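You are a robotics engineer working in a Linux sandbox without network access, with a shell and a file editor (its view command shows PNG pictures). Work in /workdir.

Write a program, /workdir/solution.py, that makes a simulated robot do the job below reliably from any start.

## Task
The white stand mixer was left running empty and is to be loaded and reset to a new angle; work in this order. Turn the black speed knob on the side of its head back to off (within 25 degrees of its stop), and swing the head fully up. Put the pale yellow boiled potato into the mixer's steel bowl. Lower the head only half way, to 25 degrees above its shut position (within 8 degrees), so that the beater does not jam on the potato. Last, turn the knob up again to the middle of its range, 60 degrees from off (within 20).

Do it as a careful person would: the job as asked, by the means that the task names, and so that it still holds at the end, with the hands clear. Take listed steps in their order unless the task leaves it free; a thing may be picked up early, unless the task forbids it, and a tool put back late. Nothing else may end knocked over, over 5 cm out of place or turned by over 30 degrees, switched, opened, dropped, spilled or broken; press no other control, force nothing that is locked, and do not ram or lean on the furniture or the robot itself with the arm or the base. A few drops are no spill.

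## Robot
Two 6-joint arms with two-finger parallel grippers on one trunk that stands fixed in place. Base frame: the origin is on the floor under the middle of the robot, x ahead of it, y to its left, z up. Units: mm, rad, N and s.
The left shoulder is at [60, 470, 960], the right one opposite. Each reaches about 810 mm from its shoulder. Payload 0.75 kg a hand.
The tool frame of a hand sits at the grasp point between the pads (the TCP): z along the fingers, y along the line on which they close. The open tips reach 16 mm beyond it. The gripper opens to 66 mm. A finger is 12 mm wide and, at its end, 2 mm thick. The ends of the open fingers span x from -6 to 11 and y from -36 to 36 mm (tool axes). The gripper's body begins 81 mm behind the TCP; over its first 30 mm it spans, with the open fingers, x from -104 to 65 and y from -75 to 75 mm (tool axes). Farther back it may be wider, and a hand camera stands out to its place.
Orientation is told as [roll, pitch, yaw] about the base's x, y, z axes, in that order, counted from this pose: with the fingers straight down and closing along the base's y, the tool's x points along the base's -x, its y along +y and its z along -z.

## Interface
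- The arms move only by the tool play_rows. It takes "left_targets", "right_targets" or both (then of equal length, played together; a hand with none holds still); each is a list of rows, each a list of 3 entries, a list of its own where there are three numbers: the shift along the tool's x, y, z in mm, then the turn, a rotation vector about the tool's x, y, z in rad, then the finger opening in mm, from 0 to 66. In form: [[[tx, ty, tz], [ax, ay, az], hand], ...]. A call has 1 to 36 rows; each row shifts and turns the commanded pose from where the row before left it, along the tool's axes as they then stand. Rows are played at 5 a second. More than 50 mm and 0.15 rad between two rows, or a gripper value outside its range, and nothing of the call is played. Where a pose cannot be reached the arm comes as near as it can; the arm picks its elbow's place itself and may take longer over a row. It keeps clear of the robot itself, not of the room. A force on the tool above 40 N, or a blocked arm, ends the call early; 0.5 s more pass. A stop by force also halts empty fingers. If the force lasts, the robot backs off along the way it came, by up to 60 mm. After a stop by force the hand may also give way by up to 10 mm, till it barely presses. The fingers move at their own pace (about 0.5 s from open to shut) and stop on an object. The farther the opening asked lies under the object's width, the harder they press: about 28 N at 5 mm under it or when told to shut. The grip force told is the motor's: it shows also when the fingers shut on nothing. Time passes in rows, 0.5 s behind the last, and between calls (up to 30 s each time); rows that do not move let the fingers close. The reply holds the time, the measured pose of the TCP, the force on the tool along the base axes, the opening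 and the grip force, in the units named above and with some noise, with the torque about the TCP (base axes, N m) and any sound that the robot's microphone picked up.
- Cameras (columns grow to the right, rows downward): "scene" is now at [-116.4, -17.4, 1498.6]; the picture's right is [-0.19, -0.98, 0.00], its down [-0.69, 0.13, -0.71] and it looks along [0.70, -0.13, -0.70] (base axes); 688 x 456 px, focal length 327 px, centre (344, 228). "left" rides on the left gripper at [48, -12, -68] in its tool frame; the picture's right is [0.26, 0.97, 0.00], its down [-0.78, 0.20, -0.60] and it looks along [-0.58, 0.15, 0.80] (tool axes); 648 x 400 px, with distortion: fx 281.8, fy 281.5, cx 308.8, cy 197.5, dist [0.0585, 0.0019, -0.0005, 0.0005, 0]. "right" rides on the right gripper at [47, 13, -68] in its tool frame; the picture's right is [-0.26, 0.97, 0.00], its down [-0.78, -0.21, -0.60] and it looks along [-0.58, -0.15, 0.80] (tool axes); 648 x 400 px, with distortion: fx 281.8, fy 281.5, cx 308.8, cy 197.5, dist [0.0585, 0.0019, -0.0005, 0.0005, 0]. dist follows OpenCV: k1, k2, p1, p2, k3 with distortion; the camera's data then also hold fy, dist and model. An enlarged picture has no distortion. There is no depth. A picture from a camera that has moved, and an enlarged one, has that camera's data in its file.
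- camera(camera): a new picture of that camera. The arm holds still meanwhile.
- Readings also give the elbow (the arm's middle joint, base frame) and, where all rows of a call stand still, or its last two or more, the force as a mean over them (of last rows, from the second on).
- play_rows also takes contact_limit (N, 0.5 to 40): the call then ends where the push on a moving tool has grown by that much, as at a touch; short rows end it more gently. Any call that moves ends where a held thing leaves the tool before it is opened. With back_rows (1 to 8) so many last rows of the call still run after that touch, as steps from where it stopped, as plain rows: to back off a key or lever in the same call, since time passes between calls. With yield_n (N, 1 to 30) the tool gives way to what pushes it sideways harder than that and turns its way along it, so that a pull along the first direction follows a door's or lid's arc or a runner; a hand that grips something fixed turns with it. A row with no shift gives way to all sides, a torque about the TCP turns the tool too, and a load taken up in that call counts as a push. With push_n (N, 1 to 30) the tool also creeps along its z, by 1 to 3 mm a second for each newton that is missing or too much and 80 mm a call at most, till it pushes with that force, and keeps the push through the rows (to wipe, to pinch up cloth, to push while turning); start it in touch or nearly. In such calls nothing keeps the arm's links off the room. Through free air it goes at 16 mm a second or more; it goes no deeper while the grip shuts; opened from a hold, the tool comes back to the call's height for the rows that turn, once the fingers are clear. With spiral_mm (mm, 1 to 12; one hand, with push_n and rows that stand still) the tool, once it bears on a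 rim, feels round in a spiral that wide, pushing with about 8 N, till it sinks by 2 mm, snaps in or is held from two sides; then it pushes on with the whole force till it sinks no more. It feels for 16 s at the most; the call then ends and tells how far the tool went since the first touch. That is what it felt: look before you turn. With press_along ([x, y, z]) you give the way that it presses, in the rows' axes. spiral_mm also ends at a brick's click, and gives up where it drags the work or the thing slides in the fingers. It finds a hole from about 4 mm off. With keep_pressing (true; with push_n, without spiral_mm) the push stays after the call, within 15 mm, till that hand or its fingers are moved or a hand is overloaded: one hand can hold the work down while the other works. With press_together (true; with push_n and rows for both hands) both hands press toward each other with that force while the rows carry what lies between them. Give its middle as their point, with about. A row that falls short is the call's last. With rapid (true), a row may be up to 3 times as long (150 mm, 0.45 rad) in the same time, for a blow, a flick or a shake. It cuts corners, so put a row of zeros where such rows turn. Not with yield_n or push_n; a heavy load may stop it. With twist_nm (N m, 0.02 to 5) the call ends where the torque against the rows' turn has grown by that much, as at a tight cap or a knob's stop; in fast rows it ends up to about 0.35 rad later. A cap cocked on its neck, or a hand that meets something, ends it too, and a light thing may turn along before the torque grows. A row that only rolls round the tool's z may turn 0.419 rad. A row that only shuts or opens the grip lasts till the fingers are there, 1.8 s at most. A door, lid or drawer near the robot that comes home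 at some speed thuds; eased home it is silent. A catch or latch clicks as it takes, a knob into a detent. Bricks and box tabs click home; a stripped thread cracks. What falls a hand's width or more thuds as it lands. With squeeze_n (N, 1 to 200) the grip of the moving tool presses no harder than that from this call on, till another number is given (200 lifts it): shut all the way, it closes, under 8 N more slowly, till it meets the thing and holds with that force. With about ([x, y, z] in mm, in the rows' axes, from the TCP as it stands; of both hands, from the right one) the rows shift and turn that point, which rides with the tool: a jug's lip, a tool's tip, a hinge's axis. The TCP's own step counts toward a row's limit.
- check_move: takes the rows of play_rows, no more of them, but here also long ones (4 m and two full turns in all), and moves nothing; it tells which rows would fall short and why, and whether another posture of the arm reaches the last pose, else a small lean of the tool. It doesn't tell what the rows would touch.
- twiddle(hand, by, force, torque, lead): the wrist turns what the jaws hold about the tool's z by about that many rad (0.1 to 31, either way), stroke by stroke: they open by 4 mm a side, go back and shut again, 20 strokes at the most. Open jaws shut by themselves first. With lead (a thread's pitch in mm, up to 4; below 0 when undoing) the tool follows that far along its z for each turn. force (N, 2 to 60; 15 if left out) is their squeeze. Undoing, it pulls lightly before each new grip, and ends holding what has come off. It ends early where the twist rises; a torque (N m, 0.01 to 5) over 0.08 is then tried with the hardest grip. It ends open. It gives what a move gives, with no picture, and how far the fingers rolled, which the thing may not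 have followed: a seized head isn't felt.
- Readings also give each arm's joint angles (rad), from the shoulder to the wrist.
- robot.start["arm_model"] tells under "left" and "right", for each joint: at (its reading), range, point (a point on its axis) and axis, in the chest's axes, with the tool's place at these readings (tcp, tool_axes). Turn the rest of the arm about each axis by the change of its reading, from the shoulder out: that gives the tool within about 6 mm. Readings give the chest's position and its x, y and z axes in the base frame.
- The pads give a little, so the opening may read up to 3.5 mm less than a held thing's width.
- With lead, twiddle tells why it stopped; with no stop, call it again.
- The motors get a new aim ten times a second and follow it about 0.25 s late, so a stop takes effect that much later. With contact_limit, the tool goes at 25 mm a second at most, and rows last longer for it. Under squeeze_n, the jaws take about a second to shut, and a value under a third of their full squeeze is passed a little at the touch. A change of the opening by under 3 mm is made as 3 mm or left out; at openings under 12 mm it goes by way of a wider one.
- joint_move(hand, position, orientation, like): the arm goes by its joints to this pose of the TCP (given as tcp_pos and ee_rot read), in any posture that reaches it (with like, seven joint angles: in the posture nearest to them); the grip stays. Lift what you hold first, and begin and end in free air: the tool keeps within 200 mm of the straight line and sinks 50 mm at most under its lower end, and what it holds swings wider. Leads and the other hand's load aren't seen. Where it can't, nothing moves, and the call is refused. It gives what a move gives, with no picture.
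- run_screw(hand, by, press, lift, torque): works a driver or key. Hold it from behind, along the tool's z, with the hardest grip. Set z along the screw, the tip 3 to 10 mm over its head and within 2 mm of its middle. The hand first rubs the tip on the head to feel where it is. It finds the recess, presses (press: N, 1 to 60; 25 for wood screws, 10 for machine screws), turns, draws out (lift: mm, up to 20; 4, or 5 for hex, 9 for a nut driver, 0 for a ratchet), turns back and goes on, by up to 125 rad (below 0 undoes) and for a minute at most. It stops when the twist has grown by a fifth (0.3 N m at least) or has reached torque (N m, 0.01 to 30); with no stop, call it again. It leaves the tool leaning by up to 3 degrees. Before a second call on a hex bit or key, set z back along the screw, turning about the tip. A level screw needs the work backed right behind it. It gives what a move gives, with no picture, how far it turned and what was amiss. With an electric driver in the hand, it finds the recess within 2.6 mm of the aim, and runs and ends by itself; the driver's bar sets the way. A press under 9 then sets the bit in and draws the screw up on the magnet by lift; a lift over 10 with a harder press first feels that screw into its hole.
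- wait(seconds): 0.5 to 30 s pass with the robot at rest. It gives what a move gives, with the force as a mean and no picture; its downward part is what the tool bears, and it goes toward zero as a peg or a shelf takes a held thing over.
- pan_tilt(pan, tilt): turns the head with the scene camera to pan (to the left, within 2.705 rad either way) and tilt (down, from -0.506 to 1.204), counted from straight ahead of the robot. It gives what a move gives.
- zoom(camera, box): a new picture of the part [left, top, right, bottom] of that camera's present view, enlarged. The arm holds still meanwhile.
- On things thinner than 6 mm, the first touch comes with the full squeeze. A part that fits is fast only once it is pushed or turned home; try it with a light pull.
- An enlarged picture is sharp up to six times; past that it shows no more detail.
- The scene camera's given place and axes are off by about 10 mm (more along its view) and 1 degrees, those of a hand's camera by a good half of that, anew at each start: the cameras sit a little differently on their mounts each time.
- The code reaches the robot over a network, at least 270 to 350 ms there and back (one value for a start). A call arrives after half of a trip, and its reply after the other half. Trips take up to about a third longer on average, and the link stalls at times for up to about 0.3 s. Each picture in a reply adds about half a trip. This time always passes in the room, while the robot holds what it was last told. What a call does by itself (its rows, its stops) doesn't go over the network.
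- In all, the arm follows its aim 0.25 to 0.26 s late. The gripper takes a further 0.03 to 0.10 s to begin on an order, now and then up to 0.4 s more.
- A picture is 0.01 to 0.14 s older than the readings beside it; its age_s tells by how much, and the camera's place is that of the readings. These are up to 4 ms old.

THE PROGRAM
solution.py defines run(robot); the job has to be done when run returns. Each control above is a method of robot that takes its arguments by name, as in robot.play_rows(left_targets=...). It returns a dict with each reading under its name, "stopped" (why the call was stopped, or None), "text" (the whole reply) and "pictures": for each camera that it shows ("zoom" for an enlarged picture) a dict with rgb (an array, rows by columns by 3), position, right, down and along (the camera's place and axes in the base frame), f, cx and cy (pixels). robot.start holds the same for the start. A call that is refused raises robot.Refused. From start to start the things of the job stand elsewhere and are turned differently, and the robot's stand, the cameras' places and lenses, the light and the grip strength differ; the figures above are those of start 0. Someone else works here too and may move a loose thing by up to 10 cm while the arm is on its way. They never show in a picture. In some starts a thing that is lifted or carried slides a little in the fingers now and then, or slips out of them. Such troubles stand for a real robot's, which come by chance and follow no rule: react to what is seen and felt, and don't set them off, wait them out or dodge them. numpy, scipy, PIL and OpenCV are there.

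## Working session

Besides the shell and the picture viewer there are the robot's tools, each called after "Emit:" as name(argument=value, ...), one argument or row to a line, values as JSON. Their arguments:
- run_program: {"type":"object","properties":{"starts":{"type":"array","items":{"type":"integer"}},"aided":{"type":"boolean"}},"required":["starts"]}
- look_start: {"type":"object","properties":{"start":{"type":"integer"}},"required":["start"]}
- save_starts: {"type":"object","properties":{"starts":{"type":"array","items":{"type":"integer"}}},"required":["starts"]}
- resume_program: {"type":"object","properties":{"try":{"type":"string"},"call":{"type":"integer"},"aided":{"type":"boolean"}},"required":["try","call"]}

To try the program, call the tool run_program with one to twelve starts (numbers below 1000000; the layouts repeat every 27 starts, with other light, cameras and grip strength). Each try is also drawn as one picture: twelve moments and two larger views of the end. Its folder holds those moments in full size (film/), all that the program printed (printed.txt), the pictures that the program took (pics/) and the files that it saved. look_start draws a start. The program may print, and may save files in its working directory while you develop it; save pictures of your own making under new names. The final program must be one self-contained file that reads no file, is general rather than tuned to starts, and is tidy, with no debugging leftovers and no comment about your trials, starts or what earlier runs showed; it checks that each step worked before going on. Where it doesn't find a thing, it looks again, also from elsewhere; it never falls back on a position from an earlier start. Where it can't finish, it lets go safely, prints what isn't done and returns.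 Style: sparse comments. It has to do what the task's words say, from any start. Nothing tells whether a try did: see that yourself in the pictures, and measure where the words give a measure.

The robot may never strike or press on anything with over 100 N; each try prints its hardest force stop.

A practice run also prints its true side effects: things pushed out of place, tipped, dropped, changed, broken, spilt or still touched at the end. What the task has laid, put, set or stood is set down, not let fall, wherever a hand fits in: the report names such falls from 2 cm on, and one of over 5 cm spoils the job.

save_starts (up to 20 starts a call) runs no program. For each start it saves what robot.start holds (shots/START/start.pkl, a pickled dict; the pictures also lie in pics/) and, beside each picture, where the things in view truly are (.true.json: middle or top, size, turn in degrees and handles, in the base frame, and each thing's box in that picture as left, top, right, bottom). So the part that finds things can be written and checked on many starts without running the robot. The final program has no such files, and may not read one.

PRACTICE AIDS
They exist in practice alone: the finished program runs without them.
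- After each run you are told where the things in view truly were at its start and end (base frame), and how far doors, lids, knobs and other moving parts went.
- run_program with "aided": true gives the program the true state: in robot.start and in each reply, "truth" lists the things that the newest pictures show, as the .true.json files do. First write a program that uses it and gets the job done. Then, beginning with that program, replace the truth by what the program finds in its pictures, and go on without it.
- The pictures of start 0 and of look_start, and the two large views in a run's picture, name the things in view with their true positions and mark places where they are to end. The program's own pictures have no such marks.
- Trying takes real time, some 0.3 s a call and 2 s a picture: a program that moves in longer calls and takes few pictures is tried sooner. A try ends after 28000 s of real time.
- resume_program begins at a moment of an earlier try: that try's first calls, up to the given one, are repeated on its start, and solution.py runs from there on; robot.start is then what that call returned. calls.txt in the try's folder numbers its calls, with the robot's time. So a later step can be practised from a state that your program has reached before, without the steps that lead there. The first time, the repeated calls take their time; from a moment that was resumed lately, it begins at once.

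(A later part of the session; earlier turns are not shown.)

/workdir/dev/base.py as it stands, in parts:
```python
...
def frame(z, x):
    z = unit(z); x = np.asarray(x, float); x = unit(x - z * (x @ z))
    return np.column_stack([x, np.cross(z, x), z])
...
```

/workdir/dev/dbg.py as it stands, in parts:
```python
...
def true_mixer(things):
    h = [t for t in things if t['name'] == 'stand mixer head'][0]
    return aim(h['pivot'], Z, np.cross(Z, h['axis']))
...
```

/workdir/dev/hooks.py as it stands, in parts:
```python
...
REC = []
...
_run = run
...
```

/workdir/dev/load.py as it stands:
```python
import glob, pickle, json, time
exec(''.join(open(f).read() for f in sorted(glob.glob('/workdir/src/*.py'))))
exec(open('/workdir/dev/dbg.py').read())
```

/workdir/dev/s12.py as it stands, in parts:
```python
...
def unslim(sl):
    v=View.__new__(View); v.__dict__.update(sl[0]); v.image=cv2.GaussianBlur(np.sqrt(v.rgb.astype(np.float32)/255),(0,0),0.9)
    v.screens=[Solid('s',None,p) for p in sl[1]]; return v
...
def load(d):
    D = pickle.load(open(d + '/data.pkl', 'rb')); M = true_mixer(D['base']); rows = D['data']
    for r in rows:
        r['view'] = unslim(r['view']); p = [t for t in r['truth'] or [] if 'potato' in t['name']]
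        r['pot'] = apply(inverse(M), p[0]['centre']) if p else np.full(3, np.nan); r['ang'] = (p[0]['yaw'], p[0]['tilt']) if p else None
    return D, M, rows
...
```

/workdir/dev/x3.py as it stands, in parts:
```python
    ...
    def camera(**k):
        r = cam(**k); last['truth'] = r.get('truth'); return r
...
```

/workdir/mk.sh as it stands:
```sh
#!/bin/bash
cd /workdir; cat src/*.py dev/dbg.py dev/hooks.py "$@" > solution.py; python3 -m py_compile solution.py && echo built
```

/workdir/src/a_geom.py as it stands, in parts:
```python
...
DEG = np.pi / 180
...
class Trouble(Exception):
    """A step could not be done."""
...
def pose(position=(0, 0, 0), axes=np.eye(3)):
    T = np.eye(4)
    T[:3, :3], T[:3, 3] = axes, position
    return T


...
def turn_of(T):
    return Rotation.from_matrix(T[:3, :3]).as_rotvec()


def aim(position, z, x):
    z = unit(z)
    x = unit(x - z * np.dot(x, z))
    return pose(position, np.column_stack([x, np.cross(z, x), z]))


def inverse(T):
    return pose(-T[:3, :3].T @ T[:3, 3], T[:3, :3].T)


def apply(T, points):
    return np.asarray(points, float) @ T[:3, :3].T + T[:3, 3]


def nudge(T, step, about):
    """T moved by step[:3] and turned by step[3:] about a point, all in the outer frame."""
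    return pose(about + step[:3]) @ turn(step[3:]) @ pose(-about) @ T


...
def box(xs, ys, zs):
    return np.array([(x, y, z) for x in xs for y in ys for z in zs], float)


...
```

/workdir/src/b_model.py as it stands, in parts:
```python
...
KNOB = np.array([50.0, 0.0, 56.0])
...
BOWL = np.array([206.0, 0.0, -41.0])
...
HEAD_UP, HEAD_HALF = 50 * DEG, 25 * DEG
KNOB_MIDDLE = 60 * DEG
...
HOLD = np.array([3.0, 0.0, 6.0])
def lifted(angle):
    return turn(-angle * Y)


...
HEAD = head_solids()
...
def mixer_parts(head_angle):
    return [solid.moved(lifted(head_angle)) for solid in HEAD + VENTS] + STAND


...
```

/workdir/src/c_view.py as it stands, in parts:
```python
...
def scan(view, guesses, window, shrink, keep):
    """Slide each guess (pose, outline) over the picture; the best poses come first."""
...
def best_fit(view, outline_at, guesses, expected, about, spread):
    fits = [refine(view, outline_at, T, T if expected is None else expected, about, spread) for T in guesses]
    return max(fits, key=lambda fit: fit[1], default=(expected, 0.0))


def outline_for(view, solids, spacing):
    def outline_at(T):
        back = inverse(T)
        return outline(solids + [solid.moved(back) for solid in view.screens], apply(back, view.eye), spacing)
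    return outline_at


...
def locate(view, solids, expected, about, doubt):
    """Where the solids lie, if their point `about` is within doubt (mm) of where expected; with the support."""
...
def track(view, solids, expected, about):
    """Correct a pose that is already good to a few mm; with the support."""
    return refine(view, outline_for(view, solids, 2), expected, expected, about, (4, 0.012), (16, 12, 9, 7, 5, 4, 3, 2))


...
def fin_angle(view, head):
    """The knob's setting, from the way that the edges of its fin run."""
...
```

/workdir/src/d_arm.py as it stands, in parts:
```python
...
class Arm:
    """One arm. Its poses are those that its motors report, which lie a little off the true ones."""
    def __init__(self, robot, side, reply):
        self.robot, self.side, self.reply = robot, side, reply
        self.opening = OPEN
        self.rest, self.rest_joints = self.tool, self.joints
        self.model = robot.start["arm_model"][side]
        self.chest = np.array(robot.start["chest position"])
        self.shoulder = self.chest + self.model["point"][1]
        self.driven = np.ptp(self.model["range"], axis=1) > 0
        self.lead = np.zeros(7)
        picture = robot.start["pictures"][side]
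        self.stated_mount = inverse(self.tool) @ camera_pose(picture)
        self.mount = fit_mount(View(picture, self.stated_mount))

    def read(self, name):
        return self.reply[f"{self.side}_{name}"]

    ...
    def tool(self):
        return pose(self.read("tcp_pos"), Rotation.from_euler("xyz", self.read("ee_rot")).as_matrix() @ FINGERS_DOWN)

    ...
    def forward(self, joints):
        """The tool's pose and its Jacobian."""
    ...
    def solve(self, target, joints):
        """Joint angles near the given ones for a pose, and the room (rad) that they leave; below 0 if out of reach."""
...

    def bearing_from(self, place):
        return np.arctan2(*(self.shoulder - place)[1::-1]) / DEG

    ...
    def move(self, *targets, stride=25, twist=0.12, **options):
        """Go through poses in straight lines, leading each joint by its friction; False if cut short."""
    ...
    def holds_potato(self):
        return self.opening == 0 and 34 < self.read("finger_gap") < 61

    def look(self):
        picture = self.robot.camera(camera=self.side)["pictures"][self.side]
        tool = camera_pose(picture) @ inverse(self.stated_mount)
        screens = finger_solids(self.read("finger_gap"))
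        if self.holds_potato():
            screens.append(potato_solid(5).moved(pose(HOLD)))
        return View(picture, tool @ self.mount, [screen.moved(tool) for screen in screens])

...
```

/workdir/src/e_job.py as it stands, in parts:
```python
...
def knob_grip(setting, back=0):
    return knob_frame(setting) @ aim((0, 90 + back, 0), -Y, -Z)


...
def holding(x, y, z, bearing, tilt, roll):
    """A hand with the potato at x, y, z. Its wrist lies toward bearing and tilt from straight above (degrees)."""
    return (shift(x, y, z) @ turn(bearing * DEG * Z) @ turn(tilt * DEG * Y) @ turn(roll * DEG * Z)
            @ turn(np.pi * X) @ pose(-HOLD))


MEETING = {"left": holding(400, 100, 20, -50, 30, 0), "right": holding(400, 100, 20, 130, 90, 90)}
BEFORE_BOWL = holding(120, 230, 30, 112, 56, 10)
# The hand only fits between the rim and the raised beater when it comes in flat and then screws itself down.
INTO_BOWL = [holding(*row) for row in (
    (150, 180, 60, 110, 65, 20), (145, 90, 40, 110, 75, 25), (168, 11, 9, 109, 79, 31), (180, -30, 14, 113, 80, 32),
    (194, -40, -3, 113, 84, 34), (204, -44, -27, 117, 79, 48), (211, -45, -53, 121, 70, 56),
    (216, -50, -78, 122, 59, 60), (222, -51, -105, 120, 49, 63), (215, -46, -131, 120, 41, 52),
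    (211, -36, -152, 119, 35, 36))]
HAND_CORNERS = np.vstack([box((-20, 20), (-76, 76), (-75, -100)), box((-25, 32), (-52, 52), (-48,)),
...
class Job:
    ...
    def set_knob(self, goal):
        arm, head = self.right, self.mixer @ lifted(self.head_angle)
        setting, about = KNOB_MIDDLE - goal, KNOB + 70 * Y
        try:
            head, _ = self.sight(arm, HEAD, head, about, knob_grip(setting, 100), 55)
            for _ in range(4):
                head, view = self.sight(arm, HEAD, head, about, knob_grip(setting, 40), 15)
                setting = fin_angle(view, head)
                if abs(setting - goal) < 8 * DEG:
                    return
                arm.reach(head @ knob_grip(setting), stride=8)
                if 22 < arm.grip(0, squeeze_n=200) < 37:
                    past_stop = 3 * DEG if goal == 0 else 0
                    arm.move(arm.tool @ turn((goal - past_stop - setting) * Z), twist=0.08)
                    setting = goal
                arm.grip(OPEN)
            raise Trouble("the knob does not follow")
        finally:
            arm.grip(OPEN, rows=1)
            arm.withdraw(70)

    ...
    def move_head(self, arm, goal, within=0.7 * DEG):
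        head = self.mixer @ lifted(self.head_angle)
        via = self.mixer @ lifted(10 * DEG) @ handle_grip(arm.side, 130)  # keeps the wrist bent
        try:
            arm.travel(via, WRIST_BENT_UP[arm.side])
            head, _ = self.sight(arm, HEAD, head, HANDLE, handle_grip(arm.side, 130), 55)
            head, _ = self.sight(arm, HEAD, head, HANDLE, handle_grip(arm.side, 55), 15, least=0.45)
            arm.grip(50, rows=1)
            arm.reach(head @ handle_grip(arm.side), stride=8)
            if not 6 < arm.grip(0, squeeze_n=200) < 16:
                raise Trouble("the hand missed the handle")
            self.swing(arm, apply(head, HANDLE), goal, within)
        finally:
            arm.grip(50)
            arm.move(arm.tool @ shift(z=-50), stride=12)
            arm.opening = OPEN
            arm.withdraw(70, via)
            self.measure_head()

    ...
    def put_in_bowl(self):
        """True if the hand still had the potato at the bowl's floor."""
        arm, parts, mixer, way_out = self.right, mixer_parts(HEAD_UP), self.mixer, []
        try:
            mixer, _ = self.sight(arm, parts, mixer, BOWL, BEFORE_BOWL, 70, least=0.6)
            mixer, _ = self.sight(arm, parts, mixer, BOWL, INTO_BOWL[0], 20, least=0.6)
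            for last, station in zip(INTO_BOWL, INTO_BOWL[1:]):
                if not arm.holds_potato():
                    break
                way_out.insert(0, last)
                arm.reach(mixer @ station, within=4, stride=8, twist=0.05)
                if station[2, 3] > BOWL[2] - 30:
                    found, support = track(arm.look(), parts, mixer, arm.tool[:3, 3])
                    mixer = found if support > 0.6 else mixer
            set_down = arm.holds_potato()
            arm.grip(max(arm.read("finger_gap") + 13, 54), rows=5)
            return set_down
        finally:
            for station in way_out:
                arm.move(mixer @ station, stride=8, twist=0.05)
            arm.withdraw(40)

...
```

View /workdir/tmp/m.png

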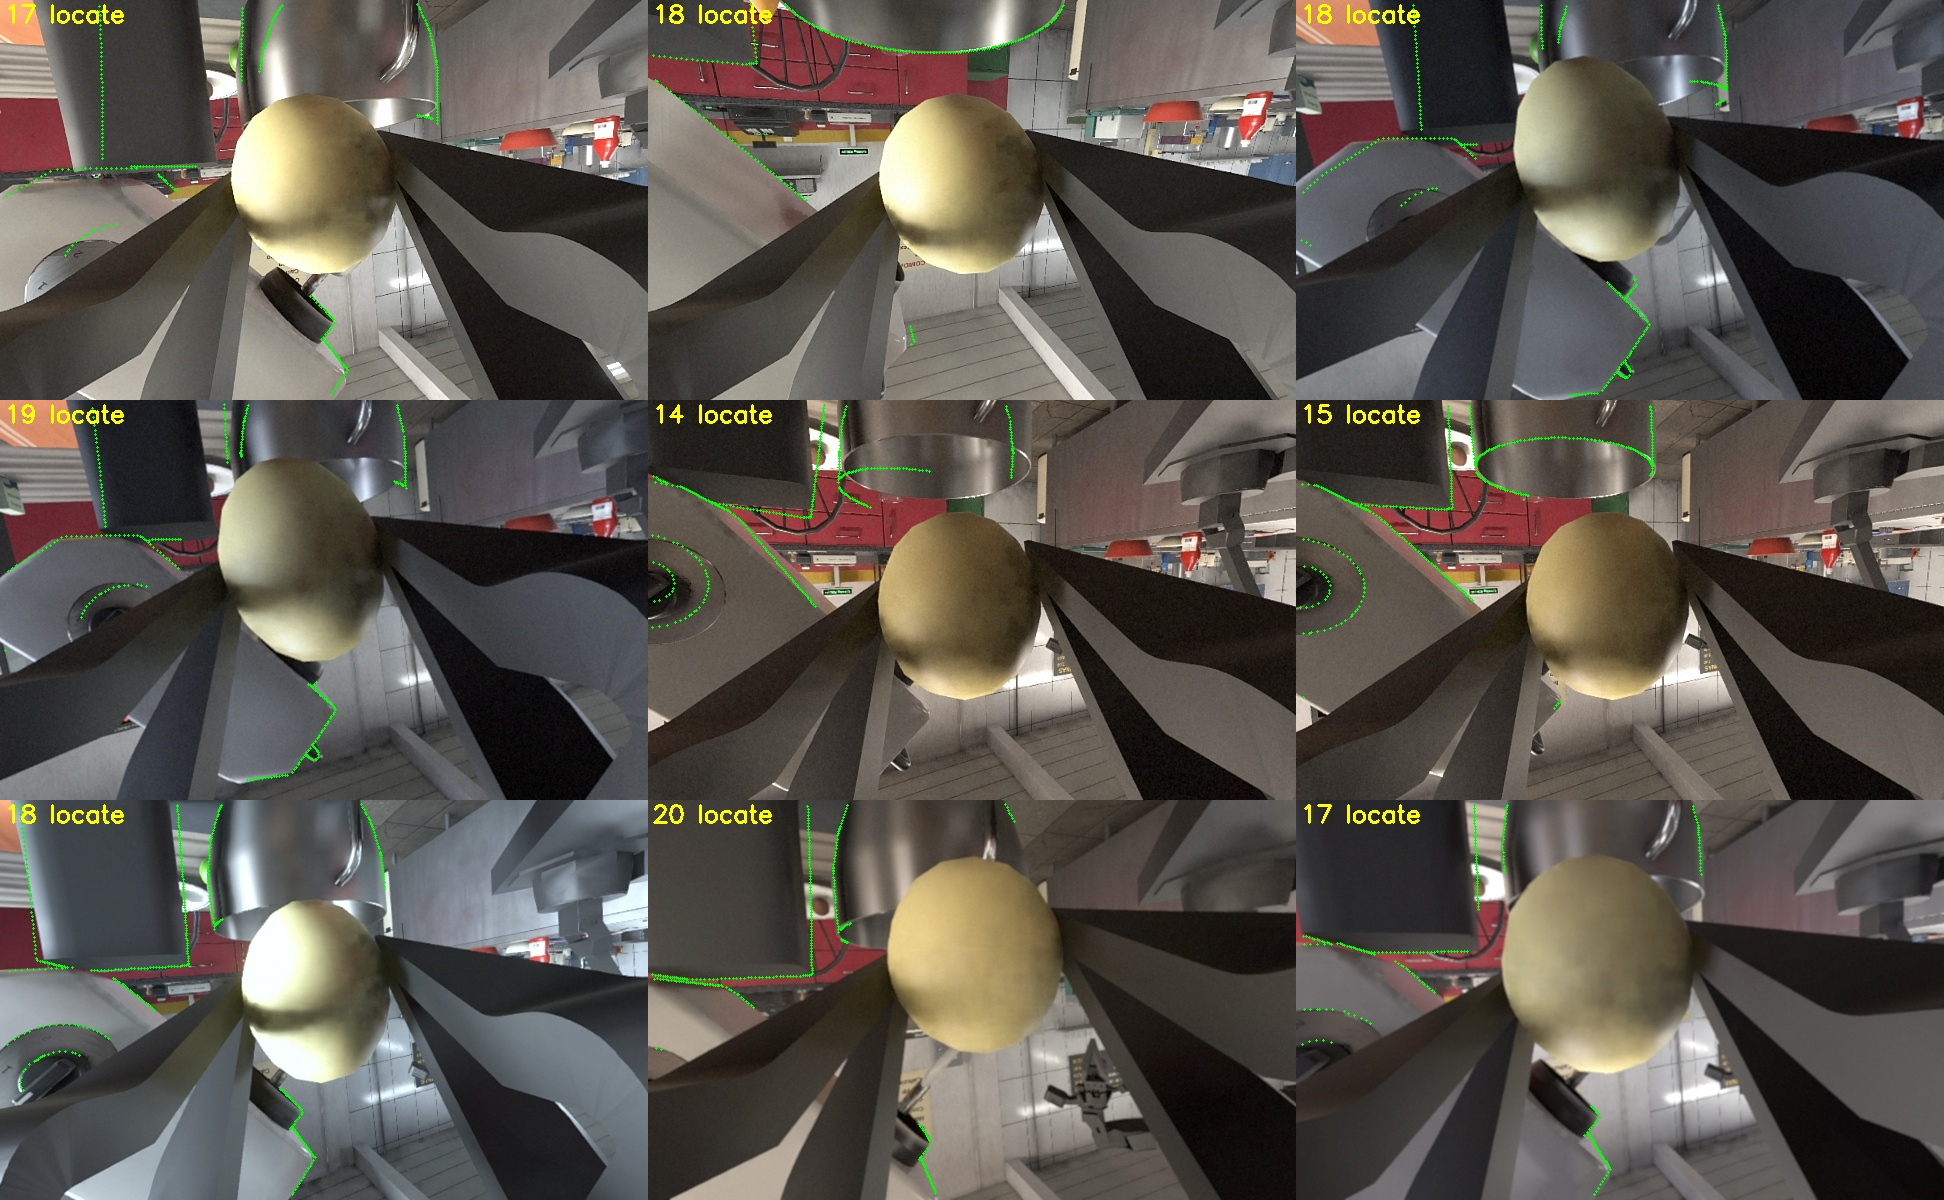

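```bash
cd /workdir && cat > dev/s14.py <<'E'
__name__ = 'x'
exec(open('/workdir/dev/s12.py').read())
for d in sorted(glob.glob('runs/030_*')):
    D, M, rows = load(d); REC = pickle.load(open(d + '/rec.pkl', 'rb'))
    loc = [r for r in REC if r[0] == 'locate']
    S = D['mixer']; R = S[:3, :3]
    print(d)
    first = None
    for r in loc:
        _, sl, ishead, exp, about, doubt, (T, sup) = r
        if doubt >= 55 and first is None or doubt in (55, 70): first = exp
        print('   ', ishead, about.astype(int), doubt, '%.2f' % sup, (apply(T, about) - apply(first, about)) @ R, turn_of(T @ inverse(first)) @ R / DEG)
    for k in (3,): print('  good', (apply(rows[k]['est'], BOWL) - apply(S, BOWL)) @ R)
E
python3 dev/s14.py
```

```text
runs/030_start116
    True [ 50  70  56] 55 0.78 [ 31.6  14.9  21.8] [ 1.6  1.1  2.9]
    True [ 50  70  56] 15 0.80 [ 26.6  14.8  24.2] [ 2.5  1.8  3.4]
    True [ 50  70  56] 15 0.86 [ 25.2  16.0  23.2] [ 4.1  2.0  3.4]
    True [ 302    0   56] 55 0.79 [-7.0 -8.0 36.6] [-0.8  0.5  2.1]
    True [ 302    0   56] 15 0.80 [ 2.2 -6.0 33.0] [ 1.3  0.3  3.7]
    True [ 302    0   56] 55 0.81 [ 28.2  16.7  39.3] [-1.3  3.1  3.5]
    True [ 302    0   56] 15 0.67 [ 24.4  15.7  36.8] [-1.0  3.3  2.9]
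    False [206   0 -41] 70 0.52 [ 39.9   6.6  17.1] [ 1.2 -1.3 -1.6]
    False [206   0 -41] 20 0.86 [ 15.8  23.5  15.8] [ 1.7  3.6  1.6]
  good [ 16.1  22.4  18.8]
runs/030_start146
    True [ 50  70  56] 55 0.50 [ 45.6 -12.9 -20.3] [-5.1 -3.3 -3.3]
    True [ 50  70  56] 75 0.83 [ 43.8 -16.4 -21.6] [ 0.2  1.6  0.5]
    True [ 50  70  56] 15 0.80 [ 44.5  -9.9 -12.3] [ 2.1  3.2  3.1]
    True [ 50  70  56] 15 0.82 [ 43.5  -8.6 -13.0] [ 2.7  3.7  4.5]
    True [ 302    0   56] 55 0.74 [49.2 -5.8  0.3] [ 0.1  3.0  3.5]
    True [ 302    0   56] 15 0.65 [46.3 -5.0  0.1] [-0.3  3.5  3.5]
    False [206   0 -41] 70 0.49 [ 55.0  -9.8 -16.5] [ 2.0  0.1 -1.5]
    False [206   0 -41] 90 0.55 [ 46.3  -4.8 -21.5] [ 4.0  1.4 -4.8]
    False [206   0 -41] 20 0.78 [ 29.4   0.6 -15.4] [ 2.1  4.5  3.8]
  good [ 33.5   2.0 -17.6]
runs/030_start150
    True [ 50  70  56] 55 0.85 [ 12.0  -3.4 -13.4] [ 3.1 -1.5 -1.2]
    True [ 50  70  56] 15 0.79 [ 13.1  -3.0 -10.4] [ 3.8 -1.6 -0.8]
    True [ 50  70  56] 15 0.85 [ 13.4  -1.4 -10.5] [ 3.7 -1.6  0.1]
    True [ 302    0   56] 55 0.74 [ 26.4   3.5   2.9] [-2.0  1.0  0.6]
    True [ 302    0   56] 15 0.75 [ 25.5   5.2   4.0] [-1.4  1.0  1.1]
    True [ 302    0   56] 55 0.80 [28.9 -9.5 -0.5] [-0.5 -0.9  2.7]
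    True [ 302    0   56] 15 0.61 [27.0 -9.5  0.3] [-0.3 -0.9  2.5]
    False [206   0 -41] 70 0.66 [ -6.7 -11.0  -3.2] [-0.5  0.8 -2.3]
    False [206   0 -41] 20 0.91 [-4.5 -6.0 -2.8] [ 0.1  0.4 -1.5]
  good [ 4.9 -2.0 -7.8]
runs/030_start152
    True [ 50  70  56] 55 0.72 [  5.9 -10.6 -41.5] [ 2.1 -2.4  1.3]
    True [ 50  70  56] 15 0.75 [  2.8  -7.1 -36.5] [ 3.4 -3.4  1.8]
    True [ 50  70  56] 15 0.85 [  1.9  -5.4 -37.6] [ 3.9 -3.8  3.5]
    True [ 302    0   56] 55 0.67 [ 13.6 -18.1 -19.3] [-4.4 -2.7  2.3]
    True [ 302    0   56] 15 0.70 [ 10.0 -10.6 -23.7] [-3.4 -3.0  4.1]
    False [206   0 -41] 70 0.42 [-26.6 -32.5 -33.8] [ 3.7 -8.5 -1.2]
    False [206   0 -41] 90 0.80 [-21.2  -2.3 -56.2] [ 3.9 -1.0 -1.5]
    False [206   0 -41] 20 0.86 [-12.2  -0.2 -46.8] [ 3.8 -1.4 -1.7]
  good [ -4.0  -1.3 -39.0]
runs/030_start156
    True [ 50  70  56] 55 0.66 [ 1.8 15.1 -2.8] [ 2.7 -1.2 -0.1]
    True [ 50  70  56] 15 0.60 [ 1.9 16.2 -2.5] [ 2.1 -1.4 -1.6]
    True [ 50  70  56] 15 0.79 [ 1.6 19.0 -2.3] [ 1.2 -0.1  1.4]
    True [ 302    0   56] 55 0.68 [ -8.9   3.3 -16.4] [ 0.6 -3.4 -0.6]
    True [ 302    0   56] 15 0.64 [-11.7   6.1 -12.1] [-0.9 -2.6 -0.1]
    True [ 302    0   56] 55 0.69 [  3.7  17.8   1.1] [-0.7 -0.6 -0.2]
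    True [ 302    0   56] 15 0.63 [  3.0  16.3   1.2] [-0.6 -0.6 -0.7]
    False [206   0 -41] 70 0.64 [-4.0 12.6 -5.0] [ 0.3 -0.5 -1.6]
    False [206   0 -41] 20 0.82 [-3.6 18.8 -4.8] [ 0.3 -0.2 -0.0]
  good [-2.4 18.1 -2.6]
runs/030_start165
    True [ 50  70  56] 55 0.91 [-29.0  11.8   5.9] [ 2.1 -0.1 -1.5]
    True [ 50  70  56] 15 0.74 [-27.5  10.4   7.0] [ 1.9 -0.6 -1.8]
    True [ 50  70  56] 15 0.77 [-27.2  11.5   7.2] [ 2.1 -0.3 -0.9]
    True [ 302    0   56] 55 0.69 [-10.3  21.0  -3.6] [-2.3 -1.0 -2.2]
    True [ 302    0   56] 15 0.70 [-12.8  20.8  -0.8] [-2.3 -0.6 -1.2]
    True [ 302    0   56] 55 0.71 [-14.0   7.9  -0.6] [ 1.4 -0.2  0.5]
    True [ 302    0   56] 15 0.59 [-15.3   6.8   2.2] [ 1.1 -0.2 -0.0]
    False [206   0 -41] 70 0.70 [-30.4   0.2  17.4] [-0.9 -0.7 -1.3]
    False [206   0 -41] 20 0.90 [-30.5  -2.0  14.9] [ 0.2 -0.7 -1.8]
  good [-31.2   3.7   9.7]
```

```bash
cd /workdir && ls runs/*/rec.pkl | wc -l && nproc && cat > dev/s15.py <<'E'
__name__ = 'x'
exec(open('/workdir/dev/s12.py').read())
import multiprocessing as mp
def locate2(view, solids, expected, about, doubt):
    outline_at, centre = outline_for(view, solids, 3), apply(expected, about)
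    across, down, sight = aim(centre, centre - view.eye, view.camera[:3, 0])[:3, :3].T
    guesses = []
    for aside in box((-1, 0, 1), (-1, 0, 1), (0,)) @ [across, down, sight] * 0.6 * doubt:
        T = pose(aside) @ expected
        edges = outline_at(T)
        guesses += [(nudge(T, np.r_[d * sight, roll * sight], centre), edges)
                    for d in np.linspace(-doubt, doubt, 11) for roll in np.linspace(-doubt, doubt, 5) * 0.13 * DEG]
    window = min(0.45 * doubt * view.focal[0] / np.linalg.norm(centre - view.eye), 110)
    return best_fit(view, outline_at, scan(view, guesses, window, 3, 10), expected, centre, (doubt, 0.06))
def locate3(view, solids, expected, about, doubt):
    a = locate(view, solids, expected, about, doubt)
    T = pose(apply(a[0], about) - apply(expected, about)) @ expected
    b = locate(view, solids, T, about, 0.6 * doubt)
    return max(a, b, key=lambda f: f[1])
def work(f):
    out = []
    for r in pickle.load(open(f, 'rb')):
        if r[0] != 'locate': continue
        _, sl, ishead, exp, about, doubt, _ = r
        if doubt < 35: continue
        v = unslim(sl); solids = HEAD if ishead else mixer_parts(HEAD_UP); res = []
        for fn in (locate, locate2, locate3):
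            t = time.process_time(); T, s = fn(v, solids, exp, about, doubt); res.append((apply(T, about) - apply(exp, about), s, time.process_time() - t))
        out.append((f, about, doubt, res))
    return out
import __main__; __main__.work = work; work.__module__ = '__main__'
files = sorted(glob.glob('runs/*/rec.pkl'))[-int(sys.argv[1]):]
with mp.Pool(4) as p: allr = sum(p.map(work, files), [])
print(len(allr), np.mean([[x[2] for x in r[3]] for r in allr], 0), 100 * np.mean([[x[1] for x in r[3]] for r in allr], 0))
for f, about, doubt, res in allr:
    if max(np.linalg.norm(x[0] - res[0][0]) for x in res) > 7: print(f[5:18], about.astype(int), doubt, *['%s %.2f' % (x[0], x[1]) for x in res])
E
OMP_NUM_THREADS=1 OPENBLAS_NUM_THREADS=1 timeout 560 python3 dev/s15.py 30
```

```text
66
2
150 [ 0.6  1.1  1.0] [ 76.2  77.0  77.3]
025_start115/ [206   0 -41] 55 [  8.0 -20.6  36.9] 0.89 [ 56.8  21.2  16.0] 0.69 [  8.0 -20.6  36.9] 0.89
025_start146/ [ 50  70  56] 55 [-18.1  38.6 -22.5] 0.88 [-11.0  43.9 -23.3] 0.73 [-18.1  38.6 -22.5] 0.88
028_start152/ [206   0 -41] 55 [ 11.9 -58.0  37.4] 0.48 [  3.8 -12.3 -48.2] 0.89 [  2.2 -70.8  45.2] 0.54
029_start152/ [ 50  70  56] 55 [  4.4  10.9 -43.0] 0.78 [ -4.3   5.4 -43.2] 0.77 [ -2.8   6.5 -43.1] 0.79
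030_start116/ [206   0 -41] 70 [-32.7  23.8  17.1] 0.52 [-33.6  -1.1   8.4] 0.61 [-34.5  -6.1   9.8] 0.68
030_start146/ [206   0 -41] 70 [-31.1  46.4 -16.5] 0.49 [-32.8  31.5 -26.3] 0.52 [-31.7  21.1 -29.9] 0.61
030_start146/ [206   0 -41] 90 [-28.6  36.7 -21.5] 0.55 [-30.2  33.4 -22.7] 0.59 [-31.6  21.0 -28.6] 0.61
030_start152/ [206   0 -41] 70 [ 41.7   5.0 -33.8] 0.42 [ 12.3 -14.9 -51.2] 0.79 [ 14.2 -13.3 -51.6] 0.80
```

```bash
cd /workdir && for s in 116 146 150 152 156 165; do grep "track" runs/030_start$s/full.txt | awk '{printf "%s ", $3}'; echo; done; cat > dev/s16.py <<'E'
__name__ = 'x'
exec(open('/workdir/dev/s12.py').read())
class R: pass
st_ = pickle.load(open('shots/5/start.pkl', 'rb')); rb = R(); rb.start = st_
A = Arm(rb, 'right', dict(st_))
def foresee(seen, upright, q0, q1, weights, noise):
    turns = A.forward(q0)[1][3:] / 200
    errors = weights * (turns.T @ np.linalg.solve(turns * weights @ turns.T + np.diag(noise), turn_of(upright @ inverse(seen))))
    here, there = (A.forward(q + errors)[0] @ inverse(A.forward(q)[0]) for q in (q0, q1))
    return inverse(there) @ here @ seen
data = [load(d) for d in sorted(glob.glob('runs/030_*'))]
for last in (4, 5, 6):
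  for w, n in ((None, None), ([1, 1, 0, 1, 36, 36, 36], [1, 1, 4]), ([1, 1, 0, 1, 9, 9, 9], [2, 2, 4]), ([0, 0, 0, 0, 9, 9, 9], [1, 1, 1])):
    E = []; O = []
    for D, M, rows in data:
        seen = rows[last]['est']; e = []
        for k in range(last, len(rows)):
            if k > last and w: seen = foresee(seen, D['mixer'], rows[k - 1]['joints'], rows[k]['joints'], np.array(w), n)
            e.append(rows[k]['pot'] - apply(inverse(seen) @ rows[k]['tool'], HOLD))
        E.append(e)
    E = np.array(E); Dr = E - E[:, :1]
    print(last, w, 'abs rms', np.sqrt(np.nanmean((E ** 2).sum(2), 0)), 'drift rms', np.sqrt(np.nanmean((Dr ** 2).sum(2), 0))[-4:], 'mean', *np.nanmean(E, 0)[[0, -4, -1]], 'sd', np.nanstd(E, 0)[-1])
E
python3 dev/s16.py
```

```text
0.80 0.83 0.84 0.98 0.99 0.00 0.00 1.00 0.00 0.00 0.00 
0.84 0.90 0.85 0.83 1.00 0.00 0.00 0.95 0.00 0.00 0.00 
0.86 0.93 0.99 0.83 0.90 0.00 0.00 0.82 0.00 0.00 0.00 
0.88 0.92 0.96 0.97 0.94 0.00 0.00 0.96 0.00 0.00 0.00 
0.82 0.84 0.94 0.00 1.00 0.00 0.00 0.00 0.00 0.00 0.00 
0.79 0.85 0.95 0.00 0.00 0.00 0.00 0.00 0.00 0.00 0.00 
4 None abs rms [  4.7   5.0   5.7   6.1   7.1   8.9  11.1  12.7  13.7] drift rms [  7.2   9.5  11.0  11.7] mean [-3.1  2.5  0.1] [-2.4  5.4 -3.3] [-2.5  9.2 -4.0] sd [ 7.3  4.1  3.5]
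4 [1, 1, 0, 1, 36, 36, 36] abs rms [ 4.7  5.4  4.8  5.4  6.3  7.2  7.9  8.7  9.0] drift rms [ 4.7  5.6  6.5  6.6] mean [-3.1  2.5  0.1] [-4.8  2.1  1.0] [-5.4  3.0  1.8] sd [ 4.2  2.9  3.7]
4 [1, 1, 0, 1, 9, 9, 9] abs rms [ 4.7  5.1  5.0  5.4  6.1  6.9  7.8  8.9  9.4] drift rms [ 4.4  5.6  6.5  6.7] mean [-3.1  2.5  0.1] [-3.6  3.1 -0.0] [-4.2  5.3 -0.0] sd [ 4.4  3.6  3.3]
4 [0, 0, 0, 0, 9, 9, 9] abs rms [ 4.7  5.4  5.0  5.5  6.4  7.3  7.9  8.8  9.2] drift rms [ 4.7  5.5  6.4  6.6] mean [-3.1  2.5  0.1] [-4.7  2.4  0.6] [-5.3  3.6  1.1] sd [ 4.6  3.1  3.6]
5 None abs rms [  5.0   5.8   6.0   6.5   7.9   9.9  11.4  12.4] drift rms [  6.1   8.3   9.7  10.5] mean [-3.5  2.5 -0.4] [-3.2  4.7 -2.5] [-3.5  8.3 -3.1] sd [ 6.4  3.8  2.7]
5 [1, 1, 0, 1, 36, 36, 36] abs rms [ 5.0  4.5  4.9  5.4  6.0  6.7  7.7  8.1] drift rms [ 3.7  4.7  5.7  5.8] mean [-3.5  2.5 -0.4] [-4.6  2.0  0.5] [-5.6  3.1  1.2] sd [ 2.5  2.6  3.0]
5 [1, 1, 0, 1, 9, 9, 9] abs rms [ 5.0  4.9  5.1  5.4  5.9  6.8  8.0  8.6] drift rms [ 3.7  4.9  5.8  6.1] mean [-3.5  2.5 -0.4] [-3.6  3.0 -0.1] [-4.4  5.2 -0.2] sd [ 3.4  3.0  2.5]
5 [0, 0, 0, 0, 9, 9, 9] abs rms [ 5.0  4.6  5.0  5.4  6.1  6.7  7.8  8.3] drift rms [ 3.7  4.6  5.7  5.9] mean [-3.5  2.5 -0.4] [-4.5  2.3  0.2] [-5.5  3.7  0.6] sd [ 2.8  2.7  3.0]
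6 None abs rms [  5.6   6.0   6.8   8.2  10.2  11.8  12.7] drift rms [  6.2   8.3   9.8  10.5] mean [-4.4  2.7 -0.0] [-3.5  4.6 -2.0] [-3.9  8.1 -2.6] sd [ 6.6  4.2  3.5]
6 [1, 1, 0, 1, 36, 36, 36] abs rms [ 5.6  6.1  6.8  7.6  8.1  8.9  9.2] drift rms [ 4.4  5.4  6.4  6.5] mean [-4.4  2.7 -0.0] [-5.9  1.9  1.2] [-6.2  2.7  2.1] sd [ 3.8  2.4  3.9]
6 [1, 1, 0, 1, 9, 9, 9] abs rms [ 5.6  6.0  6.5  7.1  7.8  8.8  9.3] drift rms [ 4.1  5.2  6.2  6.3] mean [-4.4  2.7 -0.0] [-4.8  2.8  0.5] [-5.3  4.7  0.6] sd [ 3.9  3.0  3.4]
6 [0, 0, 0, 0, 9, 9, 9] abs rms [ 5.6  6.1  6.7  7.5  8.0  8.9  9.3] drift rms [ 4.3  5.2  6.3  6.5] mean [-4.4  2.7 -0.0] [-5.7  2.1  0.9] [-6.1  3.2  1.6] sd [ 4.0  2.6  3.8]
```

```bash
cd /workdir && grep -H "yellow in bowl" runs/*/full.txt | sed 's/runs\///; s/\/full.txt: yellow in bowl//' | tr '\n' ';' ; python3 - <<'E'
exec(open('/workdir/dev/load.py').read())
for s in INTO_BOWL: print(s[:3,3])
E
```

```text
026_start0 0.000;026_start3 0.000;026_start5 0.000;029_start150 0.180;029_start152 0.337;029_start155 0.451;029_start156 0.511;029_start162 0.395;[149.51 184.34  65.09]
[144.45  95.22  44.18]
[167.7   16.61  12.67]
[179.33 -24.35  17.55]
[193.31 -34.09   0.1 ]
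[203.49 -38.08 -23.88]
[210.52 -39.38 -49.37]
[215.89 -44.92 -73.62]
[ 222.5   -46.52 -100.04]
[ 215.78  -42.62 -125.26]
[ 211.84  -33.87 -145.69]
```

```bash
cd /workdir && cp -r src tmp/src_0500 && python3 - <<'E'
import re
def sub(path, old, new):
    s = open(path).read(); assert s.count(old) == 1, (path, old, s.count(old)); open(path, 'w').write(s.replace(old, new))
A, J = 'src/d_arm.py', 'src/e_job.py'
import glob
def where(old): return [f for f in glob.glob('src/*.py') if old in open(f).read()][0]
def rep(old, new): sub(where(old), old, new)
rep("        self.lead = np.zeros(7)\n        picture", "        self.lead = np.zeros(7)\n        self.offset = np.eye(4)  # from where the head camera puts a thing to where this arm finds it\n        picture")
rep('''    def bearing_from(self, place):''', '''    def foresee(self, seen, level, station):
        """Where a thing seen from here will seem to lie once the hand is at a station in its frame.

        How far it seems turned from its true, level pose tells how far the wrist's readings are off."""
        axes = self.forward(self.joints)[1][3:, 4:] / 200
        errors = np.linalg.solve(axes.T @ axes + 0.1 * np.eye(3), axes.T @ turn_of(level @ inverse(seen)))
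        here, there = (self.forward(joints + np.r_[0, 0, 0, 0, errors])[0] @ inverse(self.forward(joints)[0])
                       for joints in (self.joints, self.solve(seen @ station, self.joints)[0]))
        return inverse(there) @ here @ seen

    def bearing_from(self, place):''')
rep("BEFORE_BOWL = holding(120, 230, 30, 112, 56, 10)\n", "")
rep('''    (150, 180, 60, 110, 65, 20), (145, 90, 40, 110, 75, 25), (168, 11, 9, 109, 79, 31), (180, -30, 14, 113, 80, 32),
    (194, -40, -3, 113, 84, 34), (204, -44, -27, 117, 79, 48), (211, -45, -53, 121, 70, 56),
    (216, -50, -78, 122, 59, 60), (222, -51, -105, 120, 49, 63), (215, -46, -131, 120, 41, 52),
    (211, -36, -152, 119, 35, 36))]''', '''    (150, 180, 60, 110, 65, 20), (145, 90, 40, 110, 75, 25), (157, 50, 26, 110, 77, 28),
    (168, 11, 9, 109, 79, 31), (180, -30, 14, 113, 80, 32), (194, -40, -3, 113, 84, 34),
    (204, -44, -27, 117, 79, 48), (211, -45, -53, 121, 70, 56), (216, -50, -78, 122, 59, 60),
    (222, -51, -105, 120, 49, 63), (215, -46, -131, 120, 41, 52), (211, -36, -152, 119, 35, 36))]''')
rep('''        arm, head = self.right, self.mixer @ lifted(self.head_angle)
        setting, about = KNOB_MIDDLE - goal, KNOB + 70 * Y
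        try:
            head, _ = self.sight(arm, HEAD, head, about, knob_grip(setting, 100), 55)
            for _ in range(4):
                head, view = self.sight(arm, HEAD, head, about, knob_grip(setting, 40), 15)
                setting = fin_angle(view, head)
                if abs(setting - goal) < 8 * DEG:
                    return
''', '''        arm, expected = self.right, self.mixer @ lifted(self.head_angle)
        setting, about = KNOB_MIDDLE - goal, KNOB + 70 * Y
        try:
            head, _ = self.sight(arm, HEAD, arm.offset @ expected, about, knob_grip(setting, 100), 55)
            for _ in range(4):
                head, view = self.sight(arm, HEAD, head, about, knob_grip(setting, 40), 15)
                setting = fin_angle(view, head)
                if abs(setting - goal) < 8 * DEG:
                    arm.offset = pose(apply(head, about) - apply(expected, about))
                    return
''')
rep('''        head = self.mixer @ lifted(self.head_angle)
        via =''', '''        head = arm.offset @ self.mixer @ lifted(self.head_angle)
        via =''')
rep('''        arm, parts, mixer, way_out = self.right, mixer_parts(HEAD_UP), self.mixer, []
        try:
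            mixer, _ = self.sight(arm, parts, mixer, BOWL, BEFORE_BOWL, 70, least=0.6)
            mixer, _ = self.sight(arm, parts, mixer, BOWL, INTO_BOWL[0], 20, least=0.6)
            for last, station in zip(INTO_BOWL, INTO_BOWL[1:]):
                if not arm.holds_potato():
                    break
                way_out.insert(0, last)
                arm.reach(mixer @ station, within=4, stride=8, twist=0.05)
                if station[2, 3] > BOWL[2] - 30:
                    found, support = track(arm.look(), parts, mixer, arm.tool[:3, 3])
                    mixer = found if support > 0.6 else mixer
''', '''        arm, parts, way_out = self.right, mixer_parts(HEAD_UP), []
        try:
            mixer, _ = self.sight(arm, parts, arm.offset @ self.mixer, BOWL, INTO_BOWL[0], 35, least=0.65)
            for last, station in zip(INTO_BOWL, INTO_BOWL[1:]):
                if not arm.holds_potato():
                    break
                way_out.insert(0, mixer @ last)
                mixer = arm.foresee(mixer, self.mixer, station)
                arm.reach(mixer @ station, within=4, stride=8, twist=0.05)
                if station[2, 3] > BOWL[2] + 45:
                    found, support = track(arm.look(), parts, mixer, arm.tool[:3, 3])
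                    if support > 0.6:
                        mixer = found
                    elif station[1, 3] > 30:
                        raise Trouble("the hand's camera has lost the bowl")
''')
rep('''            for station in way_out:
                arm.move(mixer @ station, stride=8, twist=0.05)''', '''            for target in way_out:
                arm.move(target, stride=8, twist=0.05)''')
E
cat > dev/x4.py <<'E'
def MAIN(robot):
    reach = Arm.reach; state = {}
    cam = robot.camera
    pib = Job.put_in_bowl
    def put(self):
        base = cam(camera='scene').get('truth')
        if not base: return pib(self)
        M = true_mixer(base); n = [0]; out = []
        def r(arm, target, **k):
            reach(arm, target, **k)
            if k.get('within') == 4:
                n[0] += 1
                if n[0] in (1, 2, 4, 7, 9, 11):
                    p = [t for t in cam(camera='right')['truth'] if 'potato' in t['name']]
                    if p: out.append('%d:%s' % (n[0], ','.join('%.0f' % v for v in apply(inverse(M), p[0]['centre']) - apply(INTO_BOWL[n[0]], HOLD))))
        Arm.reach = r
        try: return pib(self)
        finally: Arm.reach = reach; print('true-plan', *out)
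    Job.put_in_bowl = put
    _run(robot)
E
./mk.sh dev/x4.py
```

```text
built
```

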